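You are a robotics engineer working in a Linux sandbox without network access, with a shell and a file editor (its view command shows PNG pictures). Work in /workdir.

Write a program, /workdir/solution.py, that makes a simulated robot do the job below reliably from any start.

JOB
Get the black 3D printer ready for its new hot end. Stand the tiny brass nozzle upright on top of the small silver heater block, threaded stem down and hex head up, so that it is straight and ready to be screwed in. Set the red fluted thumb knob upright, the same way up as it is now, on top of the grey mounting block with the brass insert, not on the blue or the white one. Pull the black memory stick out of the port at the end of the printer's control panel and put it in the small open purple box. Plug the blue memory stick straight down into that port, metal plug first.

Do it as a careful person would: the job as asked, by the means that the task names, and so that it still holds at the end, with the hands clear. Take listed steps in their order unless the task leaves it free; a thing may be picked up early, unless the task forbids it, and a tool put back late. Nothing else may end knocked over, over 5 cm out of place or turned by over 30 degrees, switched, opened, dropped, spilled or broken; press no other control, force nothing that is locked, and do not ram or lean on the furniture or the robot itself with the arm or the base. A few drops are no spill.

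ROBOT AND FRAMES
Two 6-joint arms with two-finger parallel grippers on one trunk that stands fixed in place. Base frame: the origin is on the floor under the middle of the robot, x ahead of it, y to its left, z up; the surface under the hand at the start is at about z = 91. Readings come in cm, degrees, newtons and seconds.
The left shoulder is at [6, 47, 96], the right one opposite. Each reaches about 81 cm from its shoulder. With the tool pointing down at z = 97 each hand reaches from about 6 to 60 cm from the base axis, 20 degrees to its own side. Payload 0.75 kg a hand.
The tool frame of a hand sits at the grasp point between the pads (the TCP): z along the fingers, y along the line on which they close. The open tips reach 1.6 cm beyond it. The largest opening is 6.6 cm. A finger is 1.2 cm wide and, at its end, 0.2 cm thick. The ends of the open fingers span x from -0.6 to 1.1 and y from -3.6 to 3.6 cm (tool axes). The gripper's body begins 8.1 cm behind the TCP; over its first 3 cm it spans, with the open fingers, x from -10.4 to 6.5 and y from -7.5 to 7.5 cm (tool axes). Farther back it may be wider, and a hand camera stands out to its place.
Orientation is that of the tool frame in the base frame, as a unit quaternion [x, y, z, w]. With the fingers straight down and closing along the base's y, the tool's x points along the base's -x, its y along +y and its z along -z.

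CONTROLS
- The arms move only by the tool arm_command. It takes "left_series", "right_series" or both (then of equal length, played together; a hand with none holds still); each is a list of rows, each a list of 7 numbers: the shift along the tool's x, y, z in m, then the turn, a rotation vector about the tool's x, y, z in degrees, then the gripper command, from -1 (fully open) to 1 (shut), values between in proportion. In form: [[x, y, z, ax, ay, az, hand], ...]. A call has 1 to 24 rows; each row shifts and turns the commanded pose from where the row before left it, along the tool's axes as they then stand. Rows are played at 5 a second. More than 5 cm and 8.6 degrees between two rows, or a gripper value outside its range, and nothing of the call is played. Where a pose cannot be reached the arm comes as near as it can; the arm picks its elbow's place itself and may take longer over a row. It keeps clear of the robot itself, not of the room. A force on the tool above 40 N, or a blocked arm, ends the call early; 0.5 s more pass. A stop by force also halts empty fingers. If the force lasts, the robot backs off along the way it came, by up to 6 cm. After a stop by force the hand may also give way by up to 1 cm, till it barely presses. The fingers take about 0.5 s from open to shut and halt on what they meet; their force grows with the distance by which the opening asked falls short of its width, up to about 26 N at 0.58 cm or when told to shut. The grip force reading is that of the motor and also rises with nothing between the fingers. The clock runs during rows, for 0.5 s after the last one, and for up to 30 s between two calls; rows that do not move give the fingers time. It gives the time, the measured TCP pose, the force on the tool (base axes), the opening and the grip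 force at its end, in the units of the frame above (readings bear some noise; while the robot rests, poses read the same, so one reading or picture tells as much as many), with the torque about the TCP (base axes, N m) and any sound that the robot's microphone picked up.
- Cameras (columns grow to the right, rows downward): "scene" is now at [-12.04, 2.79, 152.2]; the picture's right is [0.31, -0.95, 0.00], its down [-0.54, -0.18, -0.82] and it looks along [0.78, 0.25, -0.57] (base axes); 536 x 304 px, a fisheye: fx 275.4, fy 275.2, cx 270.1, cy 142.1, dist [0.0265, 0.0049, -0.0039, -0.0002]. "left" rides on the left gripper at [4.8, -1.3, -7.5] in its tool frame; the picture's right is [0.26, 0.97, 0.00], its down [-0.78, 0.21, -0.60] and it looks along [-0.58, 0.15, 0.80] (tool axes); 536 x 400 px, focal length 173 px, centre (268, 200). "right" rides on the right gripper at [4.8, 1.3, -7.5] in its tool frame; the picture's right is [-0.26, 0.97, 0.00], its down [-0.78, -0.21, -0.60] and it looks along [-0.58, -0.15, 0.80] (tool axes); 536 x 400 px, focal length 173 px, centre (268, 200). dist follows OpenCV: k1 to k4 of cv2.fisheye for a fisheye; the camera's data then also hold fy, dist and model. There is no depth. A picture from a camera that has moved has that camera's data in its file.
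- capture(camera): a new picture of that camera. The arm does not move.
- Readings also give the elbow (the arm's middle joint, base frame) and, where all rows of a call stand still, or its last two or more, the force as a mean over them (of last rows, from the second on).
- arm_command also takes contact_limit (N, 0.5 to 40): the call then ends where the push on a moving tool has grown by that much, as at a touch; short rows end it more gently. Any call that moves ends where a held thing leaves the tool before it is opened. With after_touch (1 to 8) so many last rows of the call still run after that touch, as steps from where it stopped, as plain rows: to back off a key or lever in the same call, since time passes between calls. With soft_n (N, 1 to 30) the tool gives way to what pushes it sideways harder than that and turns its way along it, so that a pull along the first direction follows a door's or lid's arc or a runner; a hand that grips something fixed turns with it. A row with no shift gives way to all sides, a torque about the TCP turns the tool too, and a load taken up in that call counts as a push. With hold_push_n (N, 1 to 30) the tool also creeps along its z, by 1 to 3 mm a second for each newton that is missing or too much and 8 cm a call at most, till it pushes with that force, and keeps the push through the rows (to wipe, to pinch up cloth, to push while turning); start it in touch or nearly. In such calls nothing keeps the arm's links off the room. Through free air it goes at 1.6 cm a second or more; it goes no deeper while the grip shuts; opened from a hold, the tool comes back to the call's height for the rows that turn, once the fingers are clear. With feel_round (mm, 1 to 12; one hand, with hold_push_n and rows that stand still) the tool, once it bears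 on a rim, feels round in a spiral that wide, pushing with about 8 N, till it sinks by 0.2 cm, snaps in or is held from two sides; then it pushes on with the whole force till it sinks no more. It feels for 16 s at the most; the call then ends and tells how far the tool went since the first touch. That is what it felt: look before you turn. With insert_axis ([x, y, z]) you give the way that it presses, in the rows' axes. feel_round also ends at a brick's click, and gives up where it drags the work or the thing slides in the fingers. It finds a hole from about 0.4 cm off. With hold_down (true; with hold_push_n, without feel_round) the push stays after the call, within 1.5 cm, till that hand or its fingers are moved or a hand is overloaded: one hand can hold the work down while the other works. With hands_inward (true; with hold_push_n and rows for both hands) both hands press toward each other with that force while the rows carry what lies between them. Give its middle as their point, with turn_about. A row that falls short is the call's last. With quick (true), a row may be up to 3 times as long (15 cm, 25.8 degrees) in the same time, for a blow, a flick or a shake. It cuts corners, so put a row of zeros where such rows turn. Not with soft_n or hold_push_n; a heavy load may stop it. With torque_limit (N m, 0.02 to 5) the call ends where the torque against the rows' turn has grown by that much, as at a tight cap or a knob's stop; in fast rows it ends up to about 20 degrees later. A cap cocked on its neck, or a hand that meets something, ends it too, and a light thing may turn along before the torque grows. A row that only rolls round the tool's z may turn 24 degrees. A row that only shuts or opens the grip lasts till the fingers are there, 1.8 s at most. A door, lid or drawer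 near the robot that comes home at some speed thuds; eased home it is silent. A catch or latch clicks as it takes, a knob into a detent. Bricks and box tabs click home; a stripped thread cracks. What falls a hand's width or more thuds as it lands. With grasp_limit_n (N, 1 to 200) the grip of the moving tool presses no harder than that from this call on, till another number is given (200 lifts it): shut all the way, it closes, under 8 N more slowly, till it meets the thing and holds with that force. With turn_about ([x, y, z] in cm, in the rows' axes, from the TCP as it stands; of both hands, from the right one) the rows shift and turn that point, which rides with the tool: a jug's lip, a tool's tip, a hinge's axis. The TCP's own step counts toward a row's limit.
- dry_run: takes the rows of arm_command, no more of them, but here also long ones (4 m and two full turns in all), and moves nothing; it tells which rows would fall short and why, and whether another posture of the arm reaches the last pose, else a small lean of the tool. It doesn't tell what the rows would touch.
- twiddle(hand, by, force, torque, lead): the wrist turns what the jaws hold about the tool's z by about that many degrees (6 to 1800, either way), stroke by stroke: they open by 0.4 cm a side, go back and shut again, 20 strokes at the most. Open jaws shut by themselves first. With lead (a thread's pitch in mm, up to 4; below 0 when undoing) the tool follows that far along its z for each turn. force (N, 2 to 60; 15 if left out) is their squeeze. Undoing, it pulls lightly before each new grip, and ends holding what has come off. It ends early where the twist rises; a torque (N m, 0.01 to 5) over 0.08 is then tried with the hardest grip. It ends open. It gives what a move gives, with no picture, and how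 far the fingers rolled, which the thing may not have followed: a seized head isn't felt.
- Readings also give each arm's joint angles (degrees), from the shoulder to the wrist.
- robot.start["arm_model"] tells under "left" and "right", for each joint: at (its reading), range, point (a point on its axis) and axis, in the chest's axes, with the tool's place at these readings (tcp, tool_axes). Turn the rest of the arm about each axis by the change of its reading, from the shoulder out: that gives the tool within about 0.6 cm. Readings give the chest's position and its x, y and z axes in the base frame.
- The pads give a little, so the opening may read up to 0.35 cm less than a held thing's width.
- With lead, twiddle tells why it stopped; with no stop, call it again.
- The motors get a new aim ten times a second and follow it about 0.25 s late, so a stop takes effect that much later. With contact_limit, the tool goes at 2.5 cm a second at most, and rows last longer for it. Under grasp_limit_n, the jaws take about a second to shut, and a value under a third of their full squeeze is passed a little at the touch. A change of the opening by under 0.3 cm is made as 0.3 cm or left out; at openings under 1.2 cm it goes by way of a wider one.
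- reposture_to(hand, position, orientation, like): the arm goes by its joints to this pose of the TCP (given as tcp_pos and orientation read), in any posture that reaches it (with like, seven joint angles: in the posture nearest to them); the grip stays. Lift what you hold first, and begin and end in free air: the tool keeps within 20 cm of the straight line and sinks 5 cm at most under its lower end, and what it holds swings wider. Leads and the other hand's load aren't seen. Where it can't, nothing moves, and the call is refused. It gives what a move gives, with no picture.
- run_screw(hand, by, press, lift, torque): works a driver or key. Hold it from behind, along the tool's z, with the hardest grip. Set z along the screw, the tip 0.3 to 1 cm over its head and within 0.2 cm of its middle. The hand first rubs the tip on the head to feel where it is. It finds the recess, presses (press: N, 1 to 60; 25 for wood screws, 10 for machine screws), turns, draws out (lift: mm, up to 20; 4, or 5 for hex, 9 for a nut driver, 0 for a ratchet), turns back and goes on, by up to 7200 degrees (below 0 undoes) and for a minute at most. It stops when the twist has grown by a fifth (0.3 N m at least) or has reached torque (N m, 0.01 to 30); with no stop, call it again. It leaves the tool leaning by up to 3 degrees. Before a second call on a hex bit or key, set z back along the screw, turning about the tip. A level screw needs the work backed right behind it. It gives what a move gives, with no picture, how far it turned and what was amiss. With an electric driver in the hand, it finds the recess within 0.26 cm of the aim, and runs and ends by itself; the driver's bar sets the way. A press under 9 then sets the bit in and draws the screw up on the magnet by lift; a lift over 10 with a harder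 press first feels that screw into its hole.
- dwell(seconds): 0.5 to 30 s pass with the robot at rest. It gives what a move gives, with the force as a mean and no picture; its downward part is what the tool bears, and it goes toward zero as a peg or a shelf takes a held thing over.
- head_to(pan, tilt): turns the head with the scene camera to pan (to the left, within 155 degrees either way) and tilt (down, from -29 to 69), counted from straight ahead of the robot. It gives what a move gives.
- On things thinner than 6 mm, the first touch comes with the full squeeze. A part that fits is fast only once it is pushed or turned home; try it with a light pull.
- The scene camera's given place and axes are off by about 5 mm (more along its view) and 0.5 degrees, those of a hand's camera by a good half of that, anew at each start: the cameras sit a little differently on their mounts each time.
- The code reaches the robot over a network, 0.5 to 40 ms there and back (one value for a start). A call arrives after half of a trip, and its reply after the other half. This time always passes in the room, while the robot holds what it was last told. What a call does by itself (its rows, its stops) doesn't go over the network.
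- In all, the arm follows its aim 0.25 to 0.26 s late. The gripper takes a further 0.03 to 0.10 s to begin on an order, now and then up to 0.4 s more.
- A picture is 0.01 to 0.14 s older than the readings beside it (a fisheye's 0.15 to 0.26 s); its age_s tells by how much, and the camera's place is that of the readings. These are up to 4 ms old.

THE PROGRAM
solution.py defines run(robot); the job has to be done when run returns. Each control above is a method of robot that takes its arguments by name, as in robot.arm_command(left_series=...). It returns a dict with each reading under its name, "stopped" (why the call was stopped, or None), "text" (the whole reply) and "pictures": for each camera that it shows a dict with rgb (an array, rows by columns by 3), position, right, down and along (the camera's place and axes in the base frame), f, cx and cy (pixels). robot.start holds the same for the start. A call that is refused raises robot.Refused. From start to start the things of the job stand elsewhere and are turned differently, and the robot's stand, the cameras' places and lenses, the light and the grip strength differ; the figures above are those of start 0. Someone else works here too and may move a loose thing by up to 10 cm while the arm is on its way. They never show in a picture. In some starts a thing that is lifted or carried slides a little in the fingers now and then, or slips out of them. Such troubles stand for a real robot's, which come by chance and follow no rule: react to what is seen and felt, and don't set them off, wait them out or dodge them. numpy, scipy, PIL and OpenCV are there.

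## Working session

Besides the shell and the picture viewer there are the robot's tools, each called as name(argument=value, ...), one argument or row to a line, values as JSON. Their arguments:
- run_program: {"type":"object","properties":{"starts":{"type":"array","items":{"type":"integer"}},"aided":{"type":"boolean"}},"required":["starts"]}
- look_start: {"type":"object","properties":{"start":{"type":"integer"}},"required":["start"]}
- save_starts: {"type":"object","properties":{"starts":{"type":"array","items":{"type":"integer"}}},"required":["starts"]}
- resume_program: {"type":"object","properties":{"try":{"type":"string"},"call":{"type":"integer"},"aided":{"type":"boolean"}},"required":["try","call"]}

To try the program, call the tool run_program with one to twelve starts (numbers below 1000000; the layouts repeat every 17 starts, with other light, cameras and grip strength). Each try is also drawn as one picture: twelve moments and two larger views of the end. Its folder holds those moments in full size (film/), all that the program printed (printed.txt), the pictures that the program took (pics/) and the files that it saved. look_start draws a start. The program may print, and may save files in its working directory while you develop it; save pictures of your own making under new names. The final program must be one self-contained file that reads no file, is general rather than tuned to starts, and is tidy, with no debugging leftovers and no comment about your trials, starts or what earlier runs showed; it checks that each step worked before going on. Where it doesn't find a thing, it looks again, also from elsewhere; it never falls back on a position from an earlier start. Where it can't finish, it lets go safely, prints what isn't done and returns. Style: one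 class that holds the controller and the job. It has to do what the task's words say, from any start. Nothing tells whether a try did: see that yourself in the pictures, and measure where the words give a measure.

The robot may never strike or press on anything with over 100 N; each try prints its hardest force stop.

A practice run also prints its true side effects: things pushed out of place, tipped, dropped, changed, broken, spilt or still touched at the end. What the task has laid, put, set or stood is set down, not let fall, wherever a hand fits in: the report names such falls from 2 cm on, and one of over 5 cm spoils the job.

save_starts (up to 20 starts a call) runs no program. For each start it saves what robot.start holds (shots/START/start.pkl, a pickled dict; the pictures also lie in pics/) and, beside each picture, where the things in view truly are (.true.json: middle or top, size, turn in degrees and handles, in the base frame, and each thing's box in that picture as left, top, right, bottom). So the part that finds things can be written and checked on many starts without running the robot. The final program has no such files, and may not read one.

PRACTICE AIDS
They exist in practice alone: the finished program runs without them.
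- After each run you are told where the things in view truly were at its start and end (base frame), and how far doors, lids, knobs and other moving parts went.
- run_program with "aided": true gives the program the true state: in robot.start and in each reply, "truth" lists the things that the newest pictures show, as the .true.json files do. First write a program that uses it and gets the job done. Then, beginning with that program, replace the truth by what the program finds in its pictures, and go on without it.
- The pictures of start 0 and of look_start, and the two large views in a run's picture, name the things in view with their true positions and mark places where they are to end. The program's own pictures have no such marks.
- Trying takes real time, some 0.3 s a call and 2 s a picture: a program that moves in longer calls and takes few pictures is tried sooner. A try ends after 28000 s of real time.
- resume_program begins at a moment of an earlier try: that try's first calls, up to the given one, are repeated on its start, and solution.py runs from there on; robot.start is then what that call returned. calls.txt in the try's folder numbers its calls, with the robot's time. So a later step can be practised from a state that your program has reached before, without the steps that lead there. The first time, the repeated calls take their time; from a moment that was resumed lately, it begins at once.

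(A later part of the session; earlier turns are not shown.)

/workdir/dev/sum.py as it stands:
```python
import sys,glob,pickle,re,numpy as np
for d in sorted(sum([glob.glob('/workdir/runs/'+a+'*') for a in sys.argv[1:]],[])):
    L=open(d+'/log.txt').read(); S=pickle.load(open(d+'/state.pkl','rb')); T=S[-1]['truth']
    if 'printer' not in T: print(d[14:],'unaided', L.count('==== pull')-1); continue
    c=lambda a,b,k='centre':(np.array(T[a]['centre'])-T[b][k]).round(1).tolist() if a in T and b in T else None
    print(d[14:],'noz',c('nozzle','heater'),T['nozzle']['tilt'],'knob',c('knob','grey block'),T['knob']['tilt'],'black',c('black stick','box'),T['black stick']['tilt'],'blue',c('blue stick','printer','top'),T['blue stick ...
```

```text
truly, parts that move: printer one back right levelling wheel turns from -180 (shut) to 180 (open) degrees: 0 at the start, 0 to 0 on the way, 0 at the end; printer two power button slides from 0 (shut) to 2 (open) mm: -0 at the start, -0 to -0 on the way, -0 at the end; printer one print head slides from -130 (shut) to 140 (open) mm: 0 at the start, 0 to 0 on the way, 0 at the end; printer one front right levelling wheel turns from -180 (shut) to 180 (open) degrees: 0 at the start, 0 to 0 on the way, 0 at the end; printer one bed slides from -90 (shut) to 70 (open) mm: 0 at the start, 0 to 0 on the way, 0 at the end; printer one gantry slides from 0 (shut) to 360 (open) mm: 160 at the start, 160 to 160 on the way, 160 at the end; printer two start button slides from 0 (shut) to 2 (open) mm: -0 at the start, -0 to -0 on the way, -0 at the end; printer two stop button slides from 0 (shut) to 2 (open) mm: -0 at the start, -0 to -0 on the way, -0 at the end
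Trouble: the fingers missed the nozzle.
The printer is ready.
calls 234 pics 62 clock 419 real 664 cpu 49

start 21: the program ran to its end; ended at 274 s after 165 calls; force stops 0; side effects: none; picture: runs/017_start21/film.png
truly, at the start (base frame, cm): heater block middle [41.8, 9.5, 91.5], turned 21.0 degrees; red fluted knob middle [38.3, 25.0, 92.0], turned 64.0 degrees; grey mounting block middle [56.8, 18.3, 92.0], turned 166.0 degrees; black memory stick middle [46.0, -9.6, 99.1], turned -180.0 degrees; purple project box middle [34.5, 3.3, 92.3], turned 118.0 degrees; blue memory stick middle [45.4, 22.1, 91.4], turned 70.0 degrees; printer one stick port top [46.0, -9.6, 96.5], turned 180.0 degrees; printer one back right levelling wheel middle [48.2, -50.7, 98.0], turned to 0.0 degrees (shut -180.0, open 180.0); printer two power button middle [18.3, -72.1, 102.8], slid to -0.0 (shut 0.0, open 0.2); printer one print head middle [61.1, -36.9, 122.7], slid to 0.0 (shut -13.0, open 14.0); printer one front right levelling wheel middle [48.2, -25.3, 98.0], turned to 0.0 degrees (shut -180.0, open 180.0); printer one bed middle [61.0, -38.0, 100.1], slid to 0.0 (shut -9.0, open 7.0); printer one gantry middle [67.9, -39.0, 123.1], slid to 16.0 (shut 0.0, open 36.0); printer two start button middle [-2.0, -72.6, 103.2], slid to -0.0 (shut 0.0, open 0.2); blank memory stick middle [58.0, 42.0, 93.6], turned 90.0 degrees
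truly, at the end (base frame, cm): red fluted knob middle [56.9, 18.3, 94.0], turned 85.0 degrees; grey mounting block middle [56.8, 18.3, 92.0], turned 166.0 degrees; black memory stick middle [34.3, 3.9, 92.3], turned 102.0 degrees; purple project box middle [34.5, 3.3, 92.3], turned 118.0 degrees; blue memory stick middle [46.1, -9.5, 99.1], turned -176.0 degrees; printer one stick port top [46.0, -9.6, 96.5], turned 180.0 degrees; printer two power button middle [18.3, -72.1, 102.8], slid to -0.0 (shut 0.0, open 0.2); printer one back right levelling wheel middle [48.2, -50.7, 98.0], turned to 0.0 degrees (shut -180.0, open 180.0); printer one front right levelling wheel middle [48.2, -25.3, 98.0], turned to 0.0 degrees (shut -180.0, open 180.0); printer two mode dial middle [3.5, -72.7, 104.0], turned to -0.0 degrees (shut 0.0, open 240.0); printer two start button middle [-2.0, -72.6, 103.2], slid to -0.0 (shut 0.0, open 0.2); blank memory stick middle [58.0, 42.0, 93.6], turned 90.0 degrees; printer two stop button middle [-6.0, -71.8, 102.6], slid to -0.0 (shut 0.0, open 0.2); printer one bed middle [61.0, -38.0, 100.1], slid to 0.0 (shut -9.0, open 7.0); printer one print head middle [61.1, -36.9, 122.7], slid to 0.0 (shut -13.0, open 14.0)
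truly, parts that move: printer one back right levelling wheel turns from -180 (shut) to 180 (open) degrees: 0 at the start, 0 to 0 on the way, 0 at the end; printer two power button slides from 0 (shut) to 2 (open) mm: -0 at the start, -0 to -0 on the way, -0 at the end; printer one print head slides from -130 (shut) to 140 (open) mm: 0 at the start, 0 to 0 on the way, 0 at the end; printer one front right levelling wheel turns from -180 (shut) to 180 (open) degrees: 0 at the start, 0 to 0 on the way, 0 at the end; printer one bed slides from -90 (shut) to 70 (open) mm: 0 at the start, 0 to 0 on the way, 0 at the end; printer one gantry slides from 0 (shut) to 360 (open) mm: 160 at the start, 160 to 160 on the way, 160 at the end; printer two start button slides from 0 (shut) to 2 (open) mm: -0 at the start, -0 to -0 on the way, -0 at the end; printer two stop button slides from 0 (shut) to 2 (open) mm: -0 at the start, -0 to -0 on the way, -0 at the end
The printer is ready.
calls 165 pics 42 clock 274 real 449 cpu 33

start 28: the program ran to its end; ended at 353 s after 220 calls; force stops 0; side effects: none; picture: runs/017_start28/film.png
truly, at the start (base frame, cm): heater block middle [60.7, -16.7, 91.5], turned 11.0 degrees; red fluted knob middle [57.5, 5.8, 92.0], turned 129.0 degrees; grey mounting block middle [64.4, -6.7, 92.0], turned 130.0 degrees; black memory stick middle [51.0, -24.6, 99.1], turned -180.0 degrees; purple project box middle [38.2, -32.4, 92.3], turned 82.0 degrees; blue memory stick middle [50.4, 7.1, 91.4], turned 70.0 degrees; printer one stick port top [51.0, -24.6, 96.5], turned -180.0 degrees; printer one front right levelling wheel middle [53.2, -40.3, 98.0], turned to 0.0 degrees (shut -180.0, open 180.0);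 ball bearing middle [63.0, 35.0, 91.3], turned 90.0 degrees; orange gearbox gear middle [63.0, 60.0, 91.6], turned 90.0 degrees
truly, at the end (base frame, cm): heater block middle [60.7, -16.7, 91.5], turned 11.0 degrees; red fluted knob middle [64.5, -6.7, 94.0], turned 137.0 degrees; grey mounting block middle [64.4, -6.7, 92.0], turned 130.0 degrees; black memory stick middle [38.3, -33.7, 92.3], turned -93.0 degrees; purple project box middle [38.2, -33.0, 92.3], turned 82.0 degrees; blue memory stick middle [51.1, -24.5, 99.1], turned -180.0 degrees; printer one stick port top [51.0, -24.6, 96.5], turned -180.0 degrees; printer one front right levelling wheel middle [53.2, -40.3, 98.0], turned to 0.0 degrees (shut -180.0, open 180.0); printer one back right levelling wheel middle [53.2, -65.7, 98.0], turned to 0.0 degrees (shut -180.0, open 180.0)
truly, parts that move: printer one front right levelling wheel turns from -180 (shut) to 180 (open) degrees: 0 at the start, 0 to 0 on the way, 0 at the end; printer one mode dial turns from 0 (shut) to 240 (open) degrees: -0 at the start, -0 to -0 on the way, -0 at the end; printer one bed slides from -90 (shut) to 70 (open) mm: 0 at the start, 0 to 0 on the way, 0 at the end; printer one print head slides from -130 (shut) to 140 (open) mm: 0 at the start, 0 to 0 on the way, 0 at the end; printer one stop button slides from 0 (shut) to 2 (open) mm: -0 at the start, -0 to -0 on the way, -0 at the end; printer one start button slides from 0 (shut) to 2 (open) mm: -0 at the start, -0 to -0 on the way, -0 at the end; printer one power button slides from 0 (shut) to 2 (open) mm: -0 at the start, -0 to -0 on the way, -0 at the end; printer one back right levelling wheel turns from -180 (shut) to 180 (open) degrees: 0 at the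 start, 0 to 0 on the way, 0 at the end
The printer is ready.
calls 220 pics 49 clock 353 real 583 cpu 44

start 29: the program ran to its end; ended at 290 s after 164 calls; force stops 0; side effects: none; picture: runs/017_start29/film.png
truly, at the start (base frame, cm): heater block middle [59.6, 16.7, 91.5], turned 87.0 degrees; red fluted knob middle [32.5, 21.4, 92.0], turned -15.0 degrees; grey mounting block middle [53.4, 21.7, 92.0], turned -143.0 degrees; black memory stick middle [46.0, -9.6, 99.1], turned -180.0 degrees; purple project box middle [32.9, -10.2, 92.3], turned -106.0 degrees; blue memory stick middle [45.4, 22.1, 91.4], turned 70.0 degrees; printer one stick port top [46.0, -9.6, 96.5], turned 180.0 degrees; printer one back right levelling wheel middle [48.2, -50.7, 98.0], turned to 0.0 degrees (shut -180.0, open 180.0); printer two power button middle [18.3, -72.1, 102.8], slid to -0.0 (shut 0.0, open 0.2); printer one front right levelling wheel middle [48.2, -25.3, 98.0], turned to 0.0 degrees (shut -180.0, open 180.0); printer one print head middle [61.1, -36.9, 122.7], slid to 0.0 (shut -13.0, open 14.0); printer one bed middle [61.0, -38.0, 100.1], slid to 0.0 (shut -9.0, open 7.0); printer one gantry middle [67.9, -39.0, 123.1], slid to 16.0 (shut 0.0, open 36.0); blank memory stick middle [58.0, 42.0, 93.6], turned 90.0 degrees; printer two start button middle [-2.0, -72.6, 103.2], slid to -0.0 (shut 0.0, open 0.2)
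truly, at the end (base frame, cm): brass nozzle middle [59.7, 16.8, 93.1], turned 152.0 degrees; heater block middle [59.6, 16.7, 91.5], turned 86.0 degrees; red fluted knob middle [53.4, 21.9, 94.0], turned 63.0 degrees; grey mounting block middle [53.4, 21.7, 92.0], turned -143.0 degrees; black memory stick middle [33.1, -9.8, 92.3], turned -104.0 degrees; purple project box middle [32.9, -10.2, 92.3], turned -106.0 degrees; blue memory stick middle [46.1, -9.6, 99.1], turned -180.0 degrees; printer one stick port top [46.0, -9.6, 96.5], turned 180.0 degrees; printer two power button middle [18.3, -72.1, 102.8], slid to -0.0 (shut 0.0, open 0.2); printer one back right levelling wheel middle [48.2, -50.7, 98.0], turned to 0.0 degrees (shut -180.0, open 180.0); printer one front right levelling wheel middle [48.2, -25.3, 98.0], turned to 0.0 degrees (shut -180.0, open 180.0); printer two mode dial middle [3.5, -72.7, 104.0], turned to -0.0 degrees (shut 0.0, open 240.0); printer two start button middle [-2.0, -72.6, 103.2], slid to -0.0 (shut 0.0, open 0.2); blank memory stick middle [58.0, 42.0, 93.6], turned 90.0 degrees; printer two stop button middle [-6.0, -71.8, 102.6], slid to -0.0 (shut 0.0, open 0.2); printer one bed middle [61.0, -38.0, 100.1], slid to 0.0 (shut -9.0, open 7.0)
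truly, parts that move: printer one back right levelling wheel turns from -180 (shut) to 180 (open) degrees: 0 at the start, 0 to 0 on the way, 0 at the end; printer two power button slides from 0 (shut) to 2 (open) mm: -0 at the start, -0 to -0 on the way, -0 at the end; printer one front right levelling wheel turns from -180 (shut) to 180 (open) degrees: 0 at the start, 0 to 0 on the way, 0 at the end; printer one print head slides from -130 (shut) to 140 (open) mm: 0 at the start, 0 to 0 on the way, 0 at the end; printer one bed slides from -90 (shut) to 70 (open) mm: 0 at the start, 0 to 0 on the way, 0 at the end; printer one gantry slides from 0 (shut) to 360 (open) mm: 160 at the start, 160 to 160 on the way, 160 at the end; printer two start button slides from 0 (shut) to 2 (open) mm: -0 at the start, -0 to -0 on the way, -0 at the end; printer two stop button slides from 0 (shut) to 2 (open) mm: -0 at the start, -0 to -0 on the way, -0 at the end
The printer is ready.
calls 164 pics 43 clock 290 real 471 cpu 34

start 34: the program ran to its end; ended at 354 s after 184 calls; force stops 0; side effects: none; picture: runs/017_start34/film.png
truly, at the start (base frame, cm): heater block middle [46.8, 13.8, 91.5], turned 157.0 degrees; red fluted knob middle [42.8, 5.7, 92.0], turned -165.0 degrees; grey mounting block middle [54.8, 23.9, 92.0], turned -87.0 degrees; black memory stick middle [46.0, -9.6, 99.1], turned -180.0 degrees; purple project box middle [32.8, 1.3, 92.3], turned -17.0 degrees; blue memory stick middle [45.4, 22.1, 91.4], turned 70.0 degrees; printer one stick port top [46.0, -9.6, 96.5], turned 180.0 degrees; printer one front right levelling wheel middle [48.2, -25.3, 98.0], turned to 0.0 degrees (shut -180.0, open 180.0); printer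 one mode dial middle [63.0, -7.2, 95.5], turned to -0.0 degrees (shut 0.0, open 240.0); printer one print head middle [61.1, -36.9, 122.7], slid to 0.0 (shut -13.0, open 14.0)
truly, at the end (base frame, cm): red fluted knob middle [54.9, 23.9, 94.0], turned 158.0 degrees; grey mounting block middle [54.8, 23.9, 92.0], turned -87.0 degrees; black memory stick middle [33.3, 1.3, 92.3], turned -13.0 degrees; purple project box middle [32.8, 1.3, 92.3], turned -17.0 degrees; blue memory stick middle [46.1, -9.5, 99.1], turned -180.0 degrees; printer one stick port top [46.0, -9.6, 96.5], turned 180.0 degrees; printer two power button middle [18.3, -72.1, 102.8], slid to -0.0 (shut 0.0, open 0.2); printer one back right levelling wheel middle [48.2, -50.7, 98.0], turned to 0.0 degrees (shut -180.0, open 180.0); printer one front right levelling wheel middle [48.2, -25.3, 98.0], turned to 0.0 degrees (shut -180.0, open 180.0); printer two mode dial middle [3.5, -72.7, 104.0], turned to -0.0 degrees (shut 0.0, open 240.0); printer two start button middle [-2.0, -72.6, 103.2], slid to -0.0 (shut 0.0, open 0.2); blank memory stick middle [58.0, 42.0, 93.6], turned 90.0 degrees; printer one bed middle [61.0, -38.0, 100.1], slid to 0.0 (shut -9.0, open 7.0); printer one print head middle [61.1, -36.9, 122.7], slid to 0.0 (shut -13.0, open 14.0)
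truly, parts that move: printer one front right levelling wheel turns from -180 (shut) to 180 (open) degrees: 0 at the start, 0 to 0 on the way, 0 at the end; printer one mode dial turns from 0 (shut) to 240 (open) degrees: -0 at the start, -0 to -0 on the way, -0 at the end; printer one print head slides from -130 (shut) to 140 (open) mm: 0 at the start, 0 to 0 on the way, 0 at the end; printer two power button slides from 0 (shut) to 2 (open) mm: -0 at the start, -0 to -0 on the way, -0 at the end; printer two mode dial turns from 0 (shut) to 240 (open) degrees: -0 at the start, -0 to -0 on the way, -0 at the end; printer two start button slides from 0 (shut) to 2 (open) mm: -0 at the start, -0 to -0 on the way, -0 at the end; printer two stop button slides from 0 (shut) to 2 (open) mm: -0 at the start, -0 to -0 on the way, -0 at the end; printer one bed slides from -90 (shut) to 70 (open) mm: 0 at the start, 0 to 0 on the way, 0 at the end
The printer is ready.
calls 184 pics 49 clock 354 real 578 cpu 61

start 39: the program ran to its end; ended at 267 s after 161 calls; force stops 0; side effects: none; picture: runs/017_start39/film.png
truly, at the start (base frame, cm): brass nozzle middle [36.0, -14.8, 92.0], turned -170.0 degrees; heater block middle [65.9, -27.0, 91.5], turned -36.0 degrees; red fluted knob middle [40.5, -5.3, 92.0], turned 122.0 degrees; grey mounting block middle [64.0, -11.1, 92.0], turned -99.0 degrees; black memory stick middle [51.0, -34.6, 99.1], turned -180.0 degrees; purple project box middle [39.4, -34.7, 92.3], turned 54.0 degrees; blue memory stick middle [50.4, -2.9, 91.4], turned 70.0 degrees; printer one stick port top [51.0, -34.6, 96.5], turned -180.0 degrees; printer one front right levelling wheel middle [53.2, -50.3, 98.0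], turned to 0.0 degrees (shut -180.0, open 180.0); orange gearbox gear middle [63.0, 50.0, 91.6], turned 90.0 degrees; blue gearbox gear middle [63.0, 58.0, 91.6], turned 90.0 degrees; printer one mode dial middle [68.0, -32.1, 95.5], turned to -0.0 degrees (shut 0.0, open 240.0)
truly, at the end (base frame, cm): heater block middle [65.9, -27.0, 91.5], turned -36.0 degrees; red fluted knob middle [64.1, -10.9, 94.0], turned 101.0 degrees; grey mounting block middle [64.0, -11.1, 92.0], turned -99.0 degrees; black memory stick middle [39.5, -34.5, 92.3], turned -126.0 degrees; purple project box middle [39.4, -34.7, 92.3], turned 54.0 degrees; blue memory stick middle [51.0, -34.6, 99.1], turned -180.0 degrees; printer one stick port top [51.0, -34.6, 96.5], turned -180.0 degrees; printer one front right levelling wheel middle [53.2, -50.3, 98.0], turned to 0.0 degrees (shut -180.0, open 180.0); printer one stop button middle [58.5, -31.3, 94.1], slid to -0.0 (shut 0.0, open 0.2)
truly, parts that move: printer one front right levelling wheel turns from -180 (shut) to 180 (open) degrees: 0 at the start, 0 to 0 on the way, 0 at the end; printer one mode dial turns from 0 (shut) to 240 (open) degrees: -0 at the start, -0 to -0 on the way, -0 at the end; printer one bed slides from -90 (shut) to 70 (open) mm: 0 at the start, 0 to 0 on the way, 0 at the end; printer one front left levelling wheel turns from -180 (shut) to 180 (open) degrees: 0 at the start, 0 to 0 on the way, 0 at the end; printer one print head slides from -130 (shut) to 140 (open) mm: 0 at the start, 0 to 0 on the way, 0 at the end; printer one stop button slides from 0 (shut) to 2 (open) mm: -0 at the start, -0 to -0 on the way, -0 at the end; printer one start button slides from 0 (shut) to 2 (open) mm: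 -0 at the start, -0 to -0 on the way, -0 at the end; printer one power button slides from 0 (shut) to 2 (open) mm: -0 at the start, -0 to -0 on the way, -0 at the end
The printer is ready.
calls 161 pics 42 clock 267 real 438 cpu 28
```

```bash
cd /workdir; cp -r dev/src dev/bak2; python3 dev/sum.py 017; for r in runs/017*; do echo "== $r"; grep -h "landed\|\] foot\|push_home" $r/log.txt | sed -E 's/ +/ /g; s/\[ /[/g; s/ \]/]/g; s/array//' | cut -c1-150; done
```

```text
017_start20 noz [-0.1, 0.3, 1.6] 0 knob [0.1, 0.1, 2.0] 0 black [0.1, -0.1, 0.0] 90 blue [0.0, 0.1, 2.6] 2 -179.0 rim 0 trouble 1
017_start21 noz [0.1, -0.2, 1.6] 0 knob [0.1, 0.0, 2.0] 0 black [-0.2, 0.6, 0.0] 90 blue [0.1, 0.1, 2.6] 3 -176.0 rim 0 trouble 0
017_start25 noz [0.0, 0.0, 1.6] 0 knob [0.0, 0.0, 2.0] 0 black [0.0, 0.4, 0.0] 90 blue [0.1, 0.1, 2.6] 2 -175.0 rim 0 trouble 0
017_start26 noz [0.0, -0.1, 1.6] 0 knob [0.1, -0.1, 2.0] 0 black [0.4, 0.0, 0.0] 90 blue [0.2, 0.0, 2.6] 3 -178.0 rim 1 trouble 0
017_start28 noz [0.0, 0.1, 1.6] 0 knob [0.1, 0.0, 2.0] 0 black [0.1, -0.7, 0.0] 90 blue [0.1, 0.1, 2.6] 2 -180.0 rim 2 trouble 0
017_start29 noz [0.1, 0.1, 1.6] 0 knob [0.0, 0.2, 2.0] 0 black [0.2, 0.4, 0.0] 90 blue [0.1, 0.0, 2.6] 1 -180.0 rim 0 trouble 0
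017_start30 noz [-0.2, 0.1, 1.6] 0 knob [-0.1, -0.2, 2.0] 0 black [0.0, 0.1, 0.0] 90 blue [0.1, 0.1, 2.6] 2 -175.0 rim 0 trouble 1
017_start31 noz [0.2, 0.0, 1.6] 0 knob [0.1, 0.0, 2.0] 0 black [0.5, -0.4, 0.0] 90 blue [0.0, 0.1, 2.6] 1 -180.0 rim 0 trouble 1
017_start32 noz [-0.1, 0.0, 1.6] 0 knob [0.1, -0.1, 2.0] 0 black [0.4, -0.1, 0.0] 90 blue [0.1, 0.1, 2.6] 2 -180.0 rim 3 trouble 0
017_start33 noz [0.0, 0.1, 1.6] 0 knob [0.1, 0.1, 2.0] 0 black [0.2, 0.0, 0.0] 90 blue [0.0, 0.0, 2.6] 1 -180.0 rim 1 trouble 0
017_start34 noz [0.0, 0.0, 1.6] 0 knob [0.1, 0.0, 2.0] 0 black [0.5, 0.0, 0.0] 90 blue [0.1, 0.1, 2.6] 2 -180.0 rim 0 trouble 0
017_start39 noz [0.3, 0.1, 1.6] 0 knob [0.1, 0.2, 2.0] 0 black [0.1, 0.2, 0.0] 90 blue [0.0, 0.0, 2.6] 0 -180.0 rim 0 trouble 0
== runs/017_start20
[156] landed [-0.06 -0.01 -0.05] aim [-0.07 -0.07]
[156] ==== push_home
== runs/017_start21
[137] landed [0.11 0.06 0.5] aim [-0.09 -0.04]
[137] ==== push_home
== runs/017_start25
[144] landed [0.14 0.09 0.01] aim [-0.12 -0.03]
[144] ==== push_home
== runs/017_start26
[144] landed [0.08 0.07 1.03] aim [-0.1 -0.06]
[145] foot True before [0.09 0.03 1.05] after [0.17 0.01 1.01] axis [-2.17 0.13] (([0.1, 0. , 3.6]), 1)
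[168] landed [0.1 0.01 0.] aim [-0.18 -0.06]
[168] ==== push_home
== runs/017_start28
[141] landed [0.08 0.12 1.15] aim [-0.11 -0.02]
[142] foot False before [0.07 0.11 1.16] after [0.07 0.11 1.16] axis [-0.52 -0.41] (([0.1, 0.1, 3.6]), 1)
[156] landed [-0.04 0.04 0.54] aim [-0.14 -0.04]
[156] ==== push_home
[208] landed [0.02 0.04 0.06] aim [-0.13 -0.02]
[208] ==== push_home
== runs/017_start29
[138] landed [0.17 0.08 -0.08] aim [0.02 -0.01]
[138] ==== push_home
== runs/017_start30
[211] landed [0.08 0.14 0.08] aim [-0.07 -0.06]
[211] ==== push_home
== runs/017_start31
[156] landed [0.06 0.04 -0.05] aim [-0.1 -0.]
[156] ==== push_home
== runs/017_start32
[185] landed [-0.13 0.04 1.07] aim [-0.1 -0.01]
[186] foot True before [-0.19 -0.01 1.06] after [-0.18 -0.01 1.01] axis [0.15 -0.02] (([-0.2, 0. , 3.6]), 1)
[197] landed [0.04 0. 1.] aim [-0.01 -0.01]
[198] foot True before [0.07 -0.01 1.02] after [0.17 -0.02 0.99] axis [-1.11 -0.08] (([0.1, -0.1, 3.6]), 1)
[210] landed [-0.09 -0. 0.98] aim [-0.07 0.]
[211] foot True before [-0.15 -0.01 1.01] after [-0.18 -0. 1.01] axis [1.64 -0.1] (([-0.1, 0. , 3.6]), 1)
[224] landed [-0.01 0.07 -0.] aim [0.02 0.01]
[224] ==== push_home
== runs/017_start33
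[137] landed [0.01 -0.12 0.76] aim [0.01 -0.06]
[138] foot True before [-0.03 -0.08 0.77] after [-0.02 -0.1 0.98] axis [1.48 0.56] (([-0.1, -0.1, 3.6]), 2)
[157] landed [0.13 0.05 -0.04] aim [0.05 -0.]
[157] ==== push_home
== runs/017_start34
[155] landed [-0.07 0.11 0.65] aim [-0.11 -0.02]
[155] ==== push_home
== runs/017_start39
[141] landed [-0.12 0.04 0.15] aim [-0.09 0.01]
[141] ==== push_home
```

```bash
cd /workdir && ls dev dev/src && wc -l dev/src/* && cat dev/build.sh dev/lg.sh
```

```text
dev:
bak1
bak2
base.py
build.sh
cal1.py
chk.py
debug.py
det1.py
e1.py
e2.py
e3.py
e4.py
e_feel.py
e_port.py
e_push.py
e_sticks.py
fing.py
fr.py
fr2.py
fr3.py
grav.py
hooks.py
kin1.py
kin2.py
lag.py
lg.sh
lib.py
mock.py
mont.py
plan_test.py
plot.py
prn.py
replay.py
shp.py
shp2.py
src
sub.py
sum.py

dev/src:
00_head.py
10_geometry.py
20_shapes.py
30_vision.py
35_bundle.py
40_reach.py
50_see.py
60_move.py
70_handle.py
80_job.py
90_main.py
   13 dev/src/00_head.py
  210 dev/src/10_geometry.py
  147 dev/src/20_shapes.py
  259 dev/src/30_vision.py
  100 dev/src/35_bundle.py
  179 dev/src/40_reach.py
  252 dev/src/50_see.py
  159 dev/src/60_move.py
  249 dev/src/70_handle.py
  263 dev/src/80_job.py
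    4 dev/src/90_main.py
 1835 total
#!/bin/bash
# build.sh            -> final solution.py ; build.sh dev [experiment.py] -> with logging
cd /workdir
python3 - "$@" <<'P'
import glob,sys
fs=sorted(glob.glob('dev/src/*.py')); out=''
for f in fs:
    t=open(f).read(); n=int(f.split('/')[-1][:2])
    out+=t+('\n' if n==0 else '\n\n' if n<50 else '')
if len(sys.argv)>1:
    d=open('dev/debug.py').read()
    import os
    h=open('dev/hooks.py').read() if os.path.exists('dev/hooks.py') else ''
    out+=d.replace('#HOOKS',h+(open(sys.argv[2]).read() if len(sys.argv)>2 else ''))
open('solution.py','w').write(out); compile(out,'solution.py','exec'); print(len(out.split('\n')),'lines')
P
#!/bin/bash
# lg.sh RUN FROM TO
awk -v a=${2:-0} -v b=${3:-99999} '{ if (match($0,/^\[[0-9]+\]/)) n=substr($0,2,RLENGTH-2)+0; if (n>=a && n<=b) print }' /workdir/runs/$1/log.txt | sed -E 's/ (knob|box|grey|nozz|heat|blac|blue)-[0-9.]+//g; s/ +/ /g; s/\[ /[/g; s/ \]/]/g' | cut -c1-${W:-190} | grep -v "travelled\|\] open"
```

```bash
cd /workdir && cat dev/src/60_move.py dev/src/70_handle.py
```

```text
    # ------------------------------------------------------------ moving

    def send(self, arm, rows):
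        """Play rows; returns why they were stopped, if they were."""
        for first in range(0, len(rows), 24):
            series = {f"{arm.hand}_series": [[*map(float, row), arm.grip] for row in rows[first:first + 24]]}
            reply = self.note(self.robot.arm_command(**series))
            if reply["stopped"]:
                arm.play = np.eye(6)[1]
                return reply["stopped"]
        return None

    def follow(self, arm, path, pace=3.0):
        """Go through joint readings, pace cm a row; returns why the arm stopped, if it did.

        A stretched arm may take its own friction for a blow, so it gets a second go.
        """
        corners = np.array([arm.joints, *path])
        stopped = self.send(arm, self.rows_for(arm, path, pace))
        if stopped and arm.joints[2] < 40 * DEG:
            leg = sweep(np.linspace(corners[:-1], corners[1:], 30), arm.joints).min(0).argmin()
            stopped = self.send(arm, self.rows_for(arm, path[leg:], pace))
        return stopped

    @staticmethod
    def rows_for(arm, path, pace):
        """The rows for a way through joint readings. Each joint is led by its friction band."""
        def command(joints):
            bearing = 1 + np.multiply.outer(radius_of(arm, joints) / 55 - 1, (0, 1.2, 0, 0, 0, 0))
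            return forward(arm, joints + bearing * (arm.play * SLACK - DROOP))

        if np.isnan(path).any():
            raise RuntimeError("the way is out of reach")
        poses, start = [command(arm.joints)], arm.joints
        for goal in path:
            before = arm.play
            arm.play = np.where(np.abs(goal - start) > 0.04 * DEG, np.sign(goal - start), before)
            if arm.play[1] != before[1]:
                poses.append(command(start))
            share = np.linspace(0, 1, 9)[:, None]
            probes = command(start + share * (goal - start))
            steps = np.array([to_twist(invert(a) @ b) for a, b in zip(probes, probes[1:])])
            count = int(8 * max(norm(steps[:, :3]).max() / pace, norm(steps[:, 3:]).max() / (2.2 * pace * DEG))) + 1
            poses += list(command(start + np.linspace(0, 1, count + 1)[1:, None] * (goal - start)))
            start = goal
        rows = [to_twist(invert(a) @ b) / np.repeat((100, DEG), 3) for a, b in zip(poses, poses[1:])]
        return rows + [np.zeros(6)]

    def glide(self, arm, goal, pace=1.2):
        """Move the tool along a straight line."""
        start = self.tool(arm)
        error = pose_error(start, goal)
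        count = int(max(norm(error[:3]) / 2.5, norm(error[3:]) / (10 * DEG))) + 1
        path = readings_for(arm, np.array([nudge(start, error * (k + 1) / count) for k in range(count)]))
        return self.follow(arm, path, pace)

    def settle(self, arm, goal):
        """Bring the hand a little over a tool pose, so that lowering the shoulder alone will take it there."""
        return self.follow(arm, [above(arm, goal, NEAR)], 0.8) or self.trim(arm, goal)

    def trim(self, arm, goal):
        """Correct the other joints until the shoulder's arc leads the fingers, or their load's foot, to a tool pose."""
        joints, point = readings_for(arm, goal), arm.load.pose[:3, 3] if arm.load else PAD
        for _ in range(4):
            frames = true_frames(arm, np.where(np.arange(6) == 1, joints, arm.joints))
            centres, axes = joint_lines(frames)
            rates = np.cross(axes, apply(frames[-1], point) - centres).T
            error = apply(goal, point) - apply(frames[-1], point)
            error -= rates[:, 1] * error[2] / rates[2, 1]
            if norm(error) < (0.08 if arm.load else 0.12):
                break
            weights = np.array((0.2, 5, 0, 1, 1, 0))
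            step = weights * np.linalg.lstsq(rates * weights, error, rcond=1e-3)[0]
            stopped = self.follow(arm, [arm.joints + 0.8 * step * (1, 0, 1, 1, 1, 1)], 0.6)
            if stopped:
                return stopped
        return None

    def sink(self, arm, depth):
        """Lower the hand by the shoulder alone. Returns how far it went."""
        before = apply(self.tool(arm), PAD)[2]
        self.follow(arm, [raised(arm, arm.joints, -depth)], 0.25)
        return before - apply(self.tool(arm), PAD)[2]

    def height_over(self, arm, goal):
        return (apply(self.tool(arm), PAD) - apply(goal, PAD))[2]

    def open_to(self, arm, width):
        arm.grip = float(np.clip(1 - width / 3.3, -1, 1))
        self.send(arm, [np.zeros(6)] * 3)

    def route(self, arm, goal):
        """The shortest of some ways to a posture that leave room all along, or else the roomiest."""
        def around(joints):
            """A posture, and the same lifted, drawn in, tucked away and swung aside."""
            postures = [joints + np.array((0, -lift - fold, fold, 0, 0, 0)) * DEG for lift in (0, 5, 12) for fold in (0, 22)]
            postures.append(np.r_[joints[0], arm.home[1:5], joints[5]])
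            postures = [posture + (swing * DEG, 0, 0, 0, 0, 0) for swing in (0, -14, 14) for posture in postures]
            return [tuple(joints)] + [tuple(posture) for posture in postures[1:] if effort(arm, posture) < np.inf]

        @functools.cache
        def score(start, end):
            joints = np.linspace(start, end, int(sweep(start, end) / 2.5) + 2)
            wanted = np.minimum(2.0, (end_room + 0.1 * sweep(joints[:, None], ends) - 0.3).min(1))
            return min((spare(joints) - wanted).min(), 0.0)

        spare = functools.partial(room, arm, widths=arm.width, obstacles=self.obstacles(arm), floor=BENCH + 1.5)
        ends = np.array([arm.joints, goal])
        end_room = spare(ends)
        ways = [(tuple(arm.joints), out, back, tuple(goal)) for out in around(arm.joints) for back in around(goal)]
        best, best_score = None, -1.5
        for way in sorted(ways, key=lambda way: sweep(way[:-1], way[1:]).sum()):
            legs = (way[:2], way[2:], way[1:3])
            if all(score(*leg) > best_score + 0.05 for leg in legs):
                best, best_score = np.array(list(dict.fromkeys(way))[1:]), min(score(*leg) for leg in legs)
        return best

    def travel(self, arm, joints):
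        """Go to a posture. The other arm makes room if its hand is free."""
        other, way = self.other(arm), self.route(arm, joints)
        if not other.load and (way is None or norm((forward(arm, joints) - forward(other, other.joints))[:3, 3]) < 38):
            self.park(other)
            way = self.route(arm, joints)
        if way is None:
            raise RuntimeError("there is no clear way")
        if self.follow(arm, way):
            raise RuntimeError("the arm met something")

    def park(self, arm):
        if norm(arm.joints - arm.home) > 0.2:
            way = self.route(arm, arm.home)
            if way is None or self.follow(arm, way):
                raise RuntimeError("the arm cannot withdraw")

    def view_from(self, point, arms, height, yaw=0.0, lean=20.0):
        """Look at a point from about height cm, with the hand turned and leaning about as wished."""
        options = []
        for arm in arms:
            bearing = np.arctan2(*(point - arm.shoulder)[1::-1]) / DEG
            yaws, leans = np.arange(-90, 91, 15), np.arange(0, 61, 10)
            wish = (((yaws[:, None] - yaw) / 30) ** 2 + ((leans - lean) / 20) ** 2).ravel()
            for extra in (0, 4, 9):
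                postures = readings_for(arm, pinch([point], bearing + yaws, leans, -height - extra))
                costs = effort(arm, postures) + wish + extra / 4 + 0.004 * sweep(arm.joints, postures)
                options += [(cost, arm, joints) for cost, joints in zip(costs, postures)
                            if np.isfinite(cost) and joints[2] > 35 * DEG]
        solids = self.bodies(*set(self.things) - {"printer"})
        for _, arm, joints in sorted(options, key=lambda option: option[0])[:120]:
            eye = apply(true_frames(arm, joints)[-1], (4.8, 0, -7.5))
            spare = room(arm, joints[None], 6.6, self.bodies(arm.load and arm.load.thing.name), BENCH + 5)
            if spare > 1.5 and not hidden(solids, eye, point[None])[0]:
                if distance(arm_shape(self.other(arm)), np.linspace(eye, point, 8), 20).min() < 14:
                    self.park(self.other(arm))
                if not arm.load:
                    arm.grip = -1.0
                self.travel(arm, joints)
                return self.look(arm.hand)
        return None


    # ------------------------------------------------------------ finding, planning, taking and putting

    def find(self, thing):
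        """Make sure where a thing lies: look closely where it seems to be, then all over the bench."""
        if thing.merit >= SURE:
            return
        examined = []
        for wanted in self.search(thing):
            while thing.spot and wanted < thing.merit < SURE and len(examined) < 15:
                place, middle = thing.spot, apply(thing.spot.pose, thing.centre)
                looks = sum(norm(middle - point) < 2.5 for point in examined)
                if looks >= 3 and thing.merit > 0.6:
                    thing.merit, thing.last_place = SURE, middle
                elif looks < 3:
                    examined.append(middle)
                    self.view_from(middle, self.arms.values(), 8, (0, 50, -50)[looks])
                if thing.merit < SURE and (looks >= 3 or not thing.spot):
                    thing.refuted.append(place.pose[:3, 3])
                    self.forget(thing)
            if thing.merit >= SURE:
                return
        raise LookupError(f"the {thing.name} is nowhere to be seen")

    def search(self, thing):
        """Look from one place after another. Yields the merit from which a find is worth a closer look."""
        yield 0.48
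        if thing.last_place is not None:
            for yaw in (0, 45):
                self.view_from(thing.last_place, self.arms.values(), 15, yaw)
                yield 0.55
        for arm in self.arms.values():
            self.park(arm)
        self.look("scene")
        yield 0.55
        places = ((1, 4), (-9, 8), (12, 10), (-8, 26), (10, 28), (-10, -8))
        for yaw, (x, y), arm in itertools.product((0, 45, -45), places, self.arms.values()):
            self.view_from(apply(self.things["printer"].spot.pose, (x, y, 1)), [arm], 14, yaw)
            yield 0.55 if yaw == 0 else 0.4

    def plan(self, thing, pose, grips, goals, arms):
        """The easiest arm, grip and goal for taking a thing from a pose to one of the goals, if any."""
        grips, obstacles, plans = fitting(grips, pose), self.bodies(thing.name), []
        tools = pose @ grips.poses
        shunned = sum(4 * np.exp(-norm((tools - failed)[:, :3, :3].reshape(-1, 9)) ** 2) for failed in thing.failed_grips)
        for arm in arms:
            taking = grips.cost + shunned + ease(arm, tools, grips.width + GAP, obstacles, grips.slant)
            live = np.flatnonzero(np.isfinite(taking))
            taking = taking[live] + 0.004 * sweep(arm.joints, above(arm, tools[live], HOVER))
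            way = self.best_goal(arm, select(grips, live), taking, goals, obstacles)
            if way:
                plans.append(SimpleNamespace(arm=arm, thing=thing, **vars(way)))
        return min(plans, key=lambda plan: plan.cost, default=None)

    @staticmethod
    def best_goal(arm, grips, spent, goals, obstacles):
        """The cheapest pair of a grip and a goal. The likeliest are tried first."""
        tools = (goals.poses[:, None] @ grips.poses).reshape(-1, 4, 4)
        known = (goals.cost[:, None] + spent).ravel()
        hopes, best = known + effort(arm, readings_for(arm, tools)), None
        order = np.argsort(hopes)[:min(np.isfinite(hopes).sum(), 4000)]
        for first in range(0, len(order), 100):
            batch = order[first:first + 100]
            if best and best.cost < hopes[batch[0]] + 0.2:
                break
            goal, grip = np.divmod(batch, len(spent))
            costs = known[batch] + ease(arm, tools[batch], grips.width[grip] + GAP, obstacles)
            k = costs.argmin()
            if costs[k] < (best.cost if best else np.inf):
                best = SimpleNamespace(cost=costs[k], grip=grips.poses[grip[k]], width=grips.width[grip[k]],
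                                       slant=grips.slant[grip[k]], goal=goals.poses[goal[k]])
        return best

    def free_places(self):
        """Frames on the bench with nothing around them, the most open and central first."""
        printer = self.things["printer"].spot.pose
        points = self.grid[::8, ::8].reshape(-1, 3)
        leeway = np.minimum(0.25 * cv2.distanceTransform(self.bare.astype(np.uint8), cv2.DIST_L2, 3)[::8, ::8].ravel(),
                            distance(self.bodies(), points + Z) - 1)
        far = np.max([norm(points - arm.shoulder) for arm in self.arms.values()], 0)
        costs = np.where((leeway > 1.5) & (apply(invert(printer), points)[:, 0] > -13),
                         far / 4 + np.maximum(4 - leeway, 0), np.inf)
        places = []
        while np.isfinite(costs).any() and len(places) < 8:
            places.append(shift(*points[costs.argmin()]))
            costs[norm(points - places[-1][:3, 3]) < 5] = np.inf
        return places

    def plan_relay(self, thing, grips, goals, arms):
        """A plan to put a thing down elsewhere on the bench, from where it can go on to its goals."""
        pose, plans = thing.spot.pose, []
        standing = abs(pose[2, 2]) > 0.7 and "stick" not in thing.name
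        for place in self.free_places():
            for yaws in [range(0, 360, 15)] if standing else [[yaw] for yaw in range(0, 360, 45)]:
                stops = choices(place @ turn("z", np.array(yaws) * DEG) @ grounded(thing, pose))
                onward = self.plan(thing, stops.poses[0], grips, goals, arms)
                first = onward and self.plan(thing, pose, grips_of(thing.name), stops, self.arms.values())
                if first:
                    first.cost, first.stops = first.cost + onward.cost + 3, stops
                    plans.append(first)
            if len(plans) >= 4:
                break
        return min(plans, key=lambda plan: plan.cost, default=None)

    def fetch(self, thing, grips, goals, arms):
        """Take a thing into a hand that can bring it to its goals; goals() tells where they now are."""
        watched = None
        for _ in range(8):
            self.find(thing)
            plan = self.plan(thing, thing.spot.pose, grips, goals(), arms)
            relay = self.plan_relay(thing, grips, goals(), arms) if not plan or plan.cost > 9 else None
            plan = min(filter(None, (plan, relay)), key=lambda plan: plan.cost, default=None)
            if not plan:
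                raise LookupError(f"the {thing.name} cannot be reached")
            arm, place, pose = plan.arm, thing.spot, thing.spot.pose
            self.open_to(arm, plan.width + GAP)
            self.travel(arm, above(arm, pose @ plan.grip, HOVER, plan.slant))
            view = self.look(arm.hand)
            if thing.spot is not place or norm(pose_error(pose, place.pose)[:3]) > 1:
                continue
            if thing.seen is not view and watched is None:
                watched, thing.merit = place, 0.5
                continue
            if "stick" not in thing.name and abs(pose[2, 2]) > 0.7:
                plan.grip = invert(place.pose) @ frame(pose[:3, :3], place.pose[:3, 3]) @ plan.grip
            self.follow(arm, [above(arm, place.pose @ plan.grip, LIFT, plan.slant)], 1.2)
            self.look(arm.hand)
            tool = place.pose @ plan.grip
            if thing.spot is not place:
                self.rise(arm, tool, plan.slant)
                continue
            if self.height_over(arm, tool) < LIFT + 1.3:
                self.close_in(arm, tool)
            self.grasp(arm, thing, place.pose, plan.grip, plan.width)
            self.rise(arm, tool, plan.slant)
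            if plan is not relay:
                return arm
            self.put(arm, None, relay.stops)
        raise RuntimeError(f"the {thing.name} could not be taken")

    def close_in(self, arm, tool):
        """Come down to a tool pose, unless something is in the way."""
        blocked = self.settle(arm, tool)
        for short in (0.25, 0, 0):
            depth = self.height_over(arm, tool) - short
            if not blocked and depth > 0.12:
                blocked = self.sink(arm, depth) < depth - 0.5

    def grasp(self, arm, thing, pose, grip, width):
        """Close in on a thing at a pose, shut the fingers and check what they hold."""
        tool = pose @ grip
        offset = apply(self.tool(arm), PAD) - apply(tool, PAD)
        blocked = norm(np.maximum(offset, (-np.inf, -np.inf, 0))) > 0.45
        if not blocked:
            self.open_to(arm, 0)
        if blocked or abs(arm.width - width + 0.1) > 0.35:
            thing.failed_grips.append(tool)
            thing.merit = min(thing.merit, 0.5)
            self.open_to(arm, width + GAP)
            self.glide(arm, shift(z=1) @ self.tool(arm) @ shift(z=-4))
            raise RuntimeError(f"the fingers missed the {thing.name}")
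        slid = pose_error(invert(grip), invert(self.tool(arm)) @ pose) * (1, 0, 1, 0, 1, 0)
        arm.load = SimpleNamespace(thing=thing, pose=nudge(invert(grip), slid), width=width, rest=grounded(thing, pose))
        thing.spot = None

    def rise(self, arm, tool, slant=0.0):
        """Leave a place the way the hand came."""
        lift = max((NEAR if slant else LIFT) - self.height_over(arm, tool), 0.5)
        path = [raised(arm, arm.joints, lift), above(arm, tool, LIFT, slant), above(arm, tool, HOVER, slant)]
        if self.follow(arm, path if slant else path[::2], 1.2):
            raise RuntimeError("the hand is held back")

    def way_to(self, arm, goals):
        """The easiest goal for an arm's load, as it is held."""
        load = arm.load
        way = self.best_goal(arm, choices(invert(load.pose)[None], 0.0, load.width), np.zeros(1), goals,
                             self.bodies(load.thing.name))
        if not way:
            raise RuntimeError(f"the {load.thing.name} cannot be brought to its place as it is held")
        return way

    def hover(self, arm, target, goals):
        """Carry the load over the easiest of its goals, which lie in the frame of a target if one is given.

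        Returns that goal.
        """
        load, watched = arm.load, False
        for _ in range(6):
            if target:
                self.find(target)
            place = target and target.spot
            base = place.pose if target else np.eye(4)
            way = self.way_to(arm, on(base, goals))
            self.travel(arm, above(arm, way.goal @ way.grip, HOVER))
            view = self.look(arm.hand)
            if target and target.spot is place and target.seen is not view and not watched and target.name != "printer":
                watched, target.merit = True, 0.5
            elif not target or target.spot is place and norm(pose_error(way.grip, invert(load.pose))[3:]) < 10 * DEG:
                return shift(*place.pose[:3, 3] - base[:3, 3]) @ way.goal if target else way.goal
        raise RuntimeError(f"the {target.name} does not stay in place")

    def put(self, arm, target, goals):
        """Set the load down at one of its goals, let go and look at it."""
        load, goal = arm.load, self.hover(arm, target, goals)
        place, base = target and target.spot, target and target.spot.pose
        self.follow(arm, [above(arm, goal @ invert(load.pose), LIFT)], 1.2)
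        self.look(arm.hand)
        if target and target.spot is not place:
            self.rise(arm, goal @ invert(load.pose))
            return self.put(arm, target, goals)
        if target:
            goal = shift(*place.pose[:3, 3] - base[:3, 3]) @ goal
        tool = goal @ invert(load.pose)
        self.settle(arm, tool)
        self.lower(arm, tool)
        self.let_go(arm)
        self.rise(arm, self.tool(arm))
        return self.look(arm.hand)

    def lower(self, arm, tool):
        """Come down on a tool pose until the load bears."""
        self.sink(arm, self.height_over(arm, tool) - 0.1)
        for _ in range(5):
            if self.sink(arm, 0.2) < 0.07:
                break

    def press(self, arm, steps):
        """Go on down until so many short steps in a row have only added force, about 2 N each."""
        gains = []
        while len(gains) < steps + 8 and (len(gains) < steps or sum(gains[-steps:]) > 0.1):
            gains.append(self.sink(arm, 0.25))

    def let_go(self, arm):
        load, arm.load = arm.load, None
        thing, pose = load.thing, self.tool(arm) @ load.pose
        self.open_to(arm, load.width + GAP)
        thing.spot, thing.merit = spot(pose, (0.3, 0.3, 0.15), (4, 4, 20)), 0.5
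        thing.last_place, thing.tumbled, thing.refuted, thing.failed_grips = apply(pose, thing.centre), True, [], []

    def unload(self):
        """Put whatever a hand still holds down on the bare bench."""
        for arm in self.arms.values():
            if arm.load:
                thing, headings = arm.load.thing, np.arange(0, 360, 30)
                rests = (laid(thing, 0, headings) if "stick" in thing.name
                         else choices(turn("z", headings * DEG) @ arm.load.rest))
                places = np.array(self.free_places())
                self.put(arm, None, choices((places[:, None] @ rests.poses).reshape(-1, 4, 4),
                                            np.add.outer(0.3 * np.arange(len(places)), rests.cost).ravel()))
```

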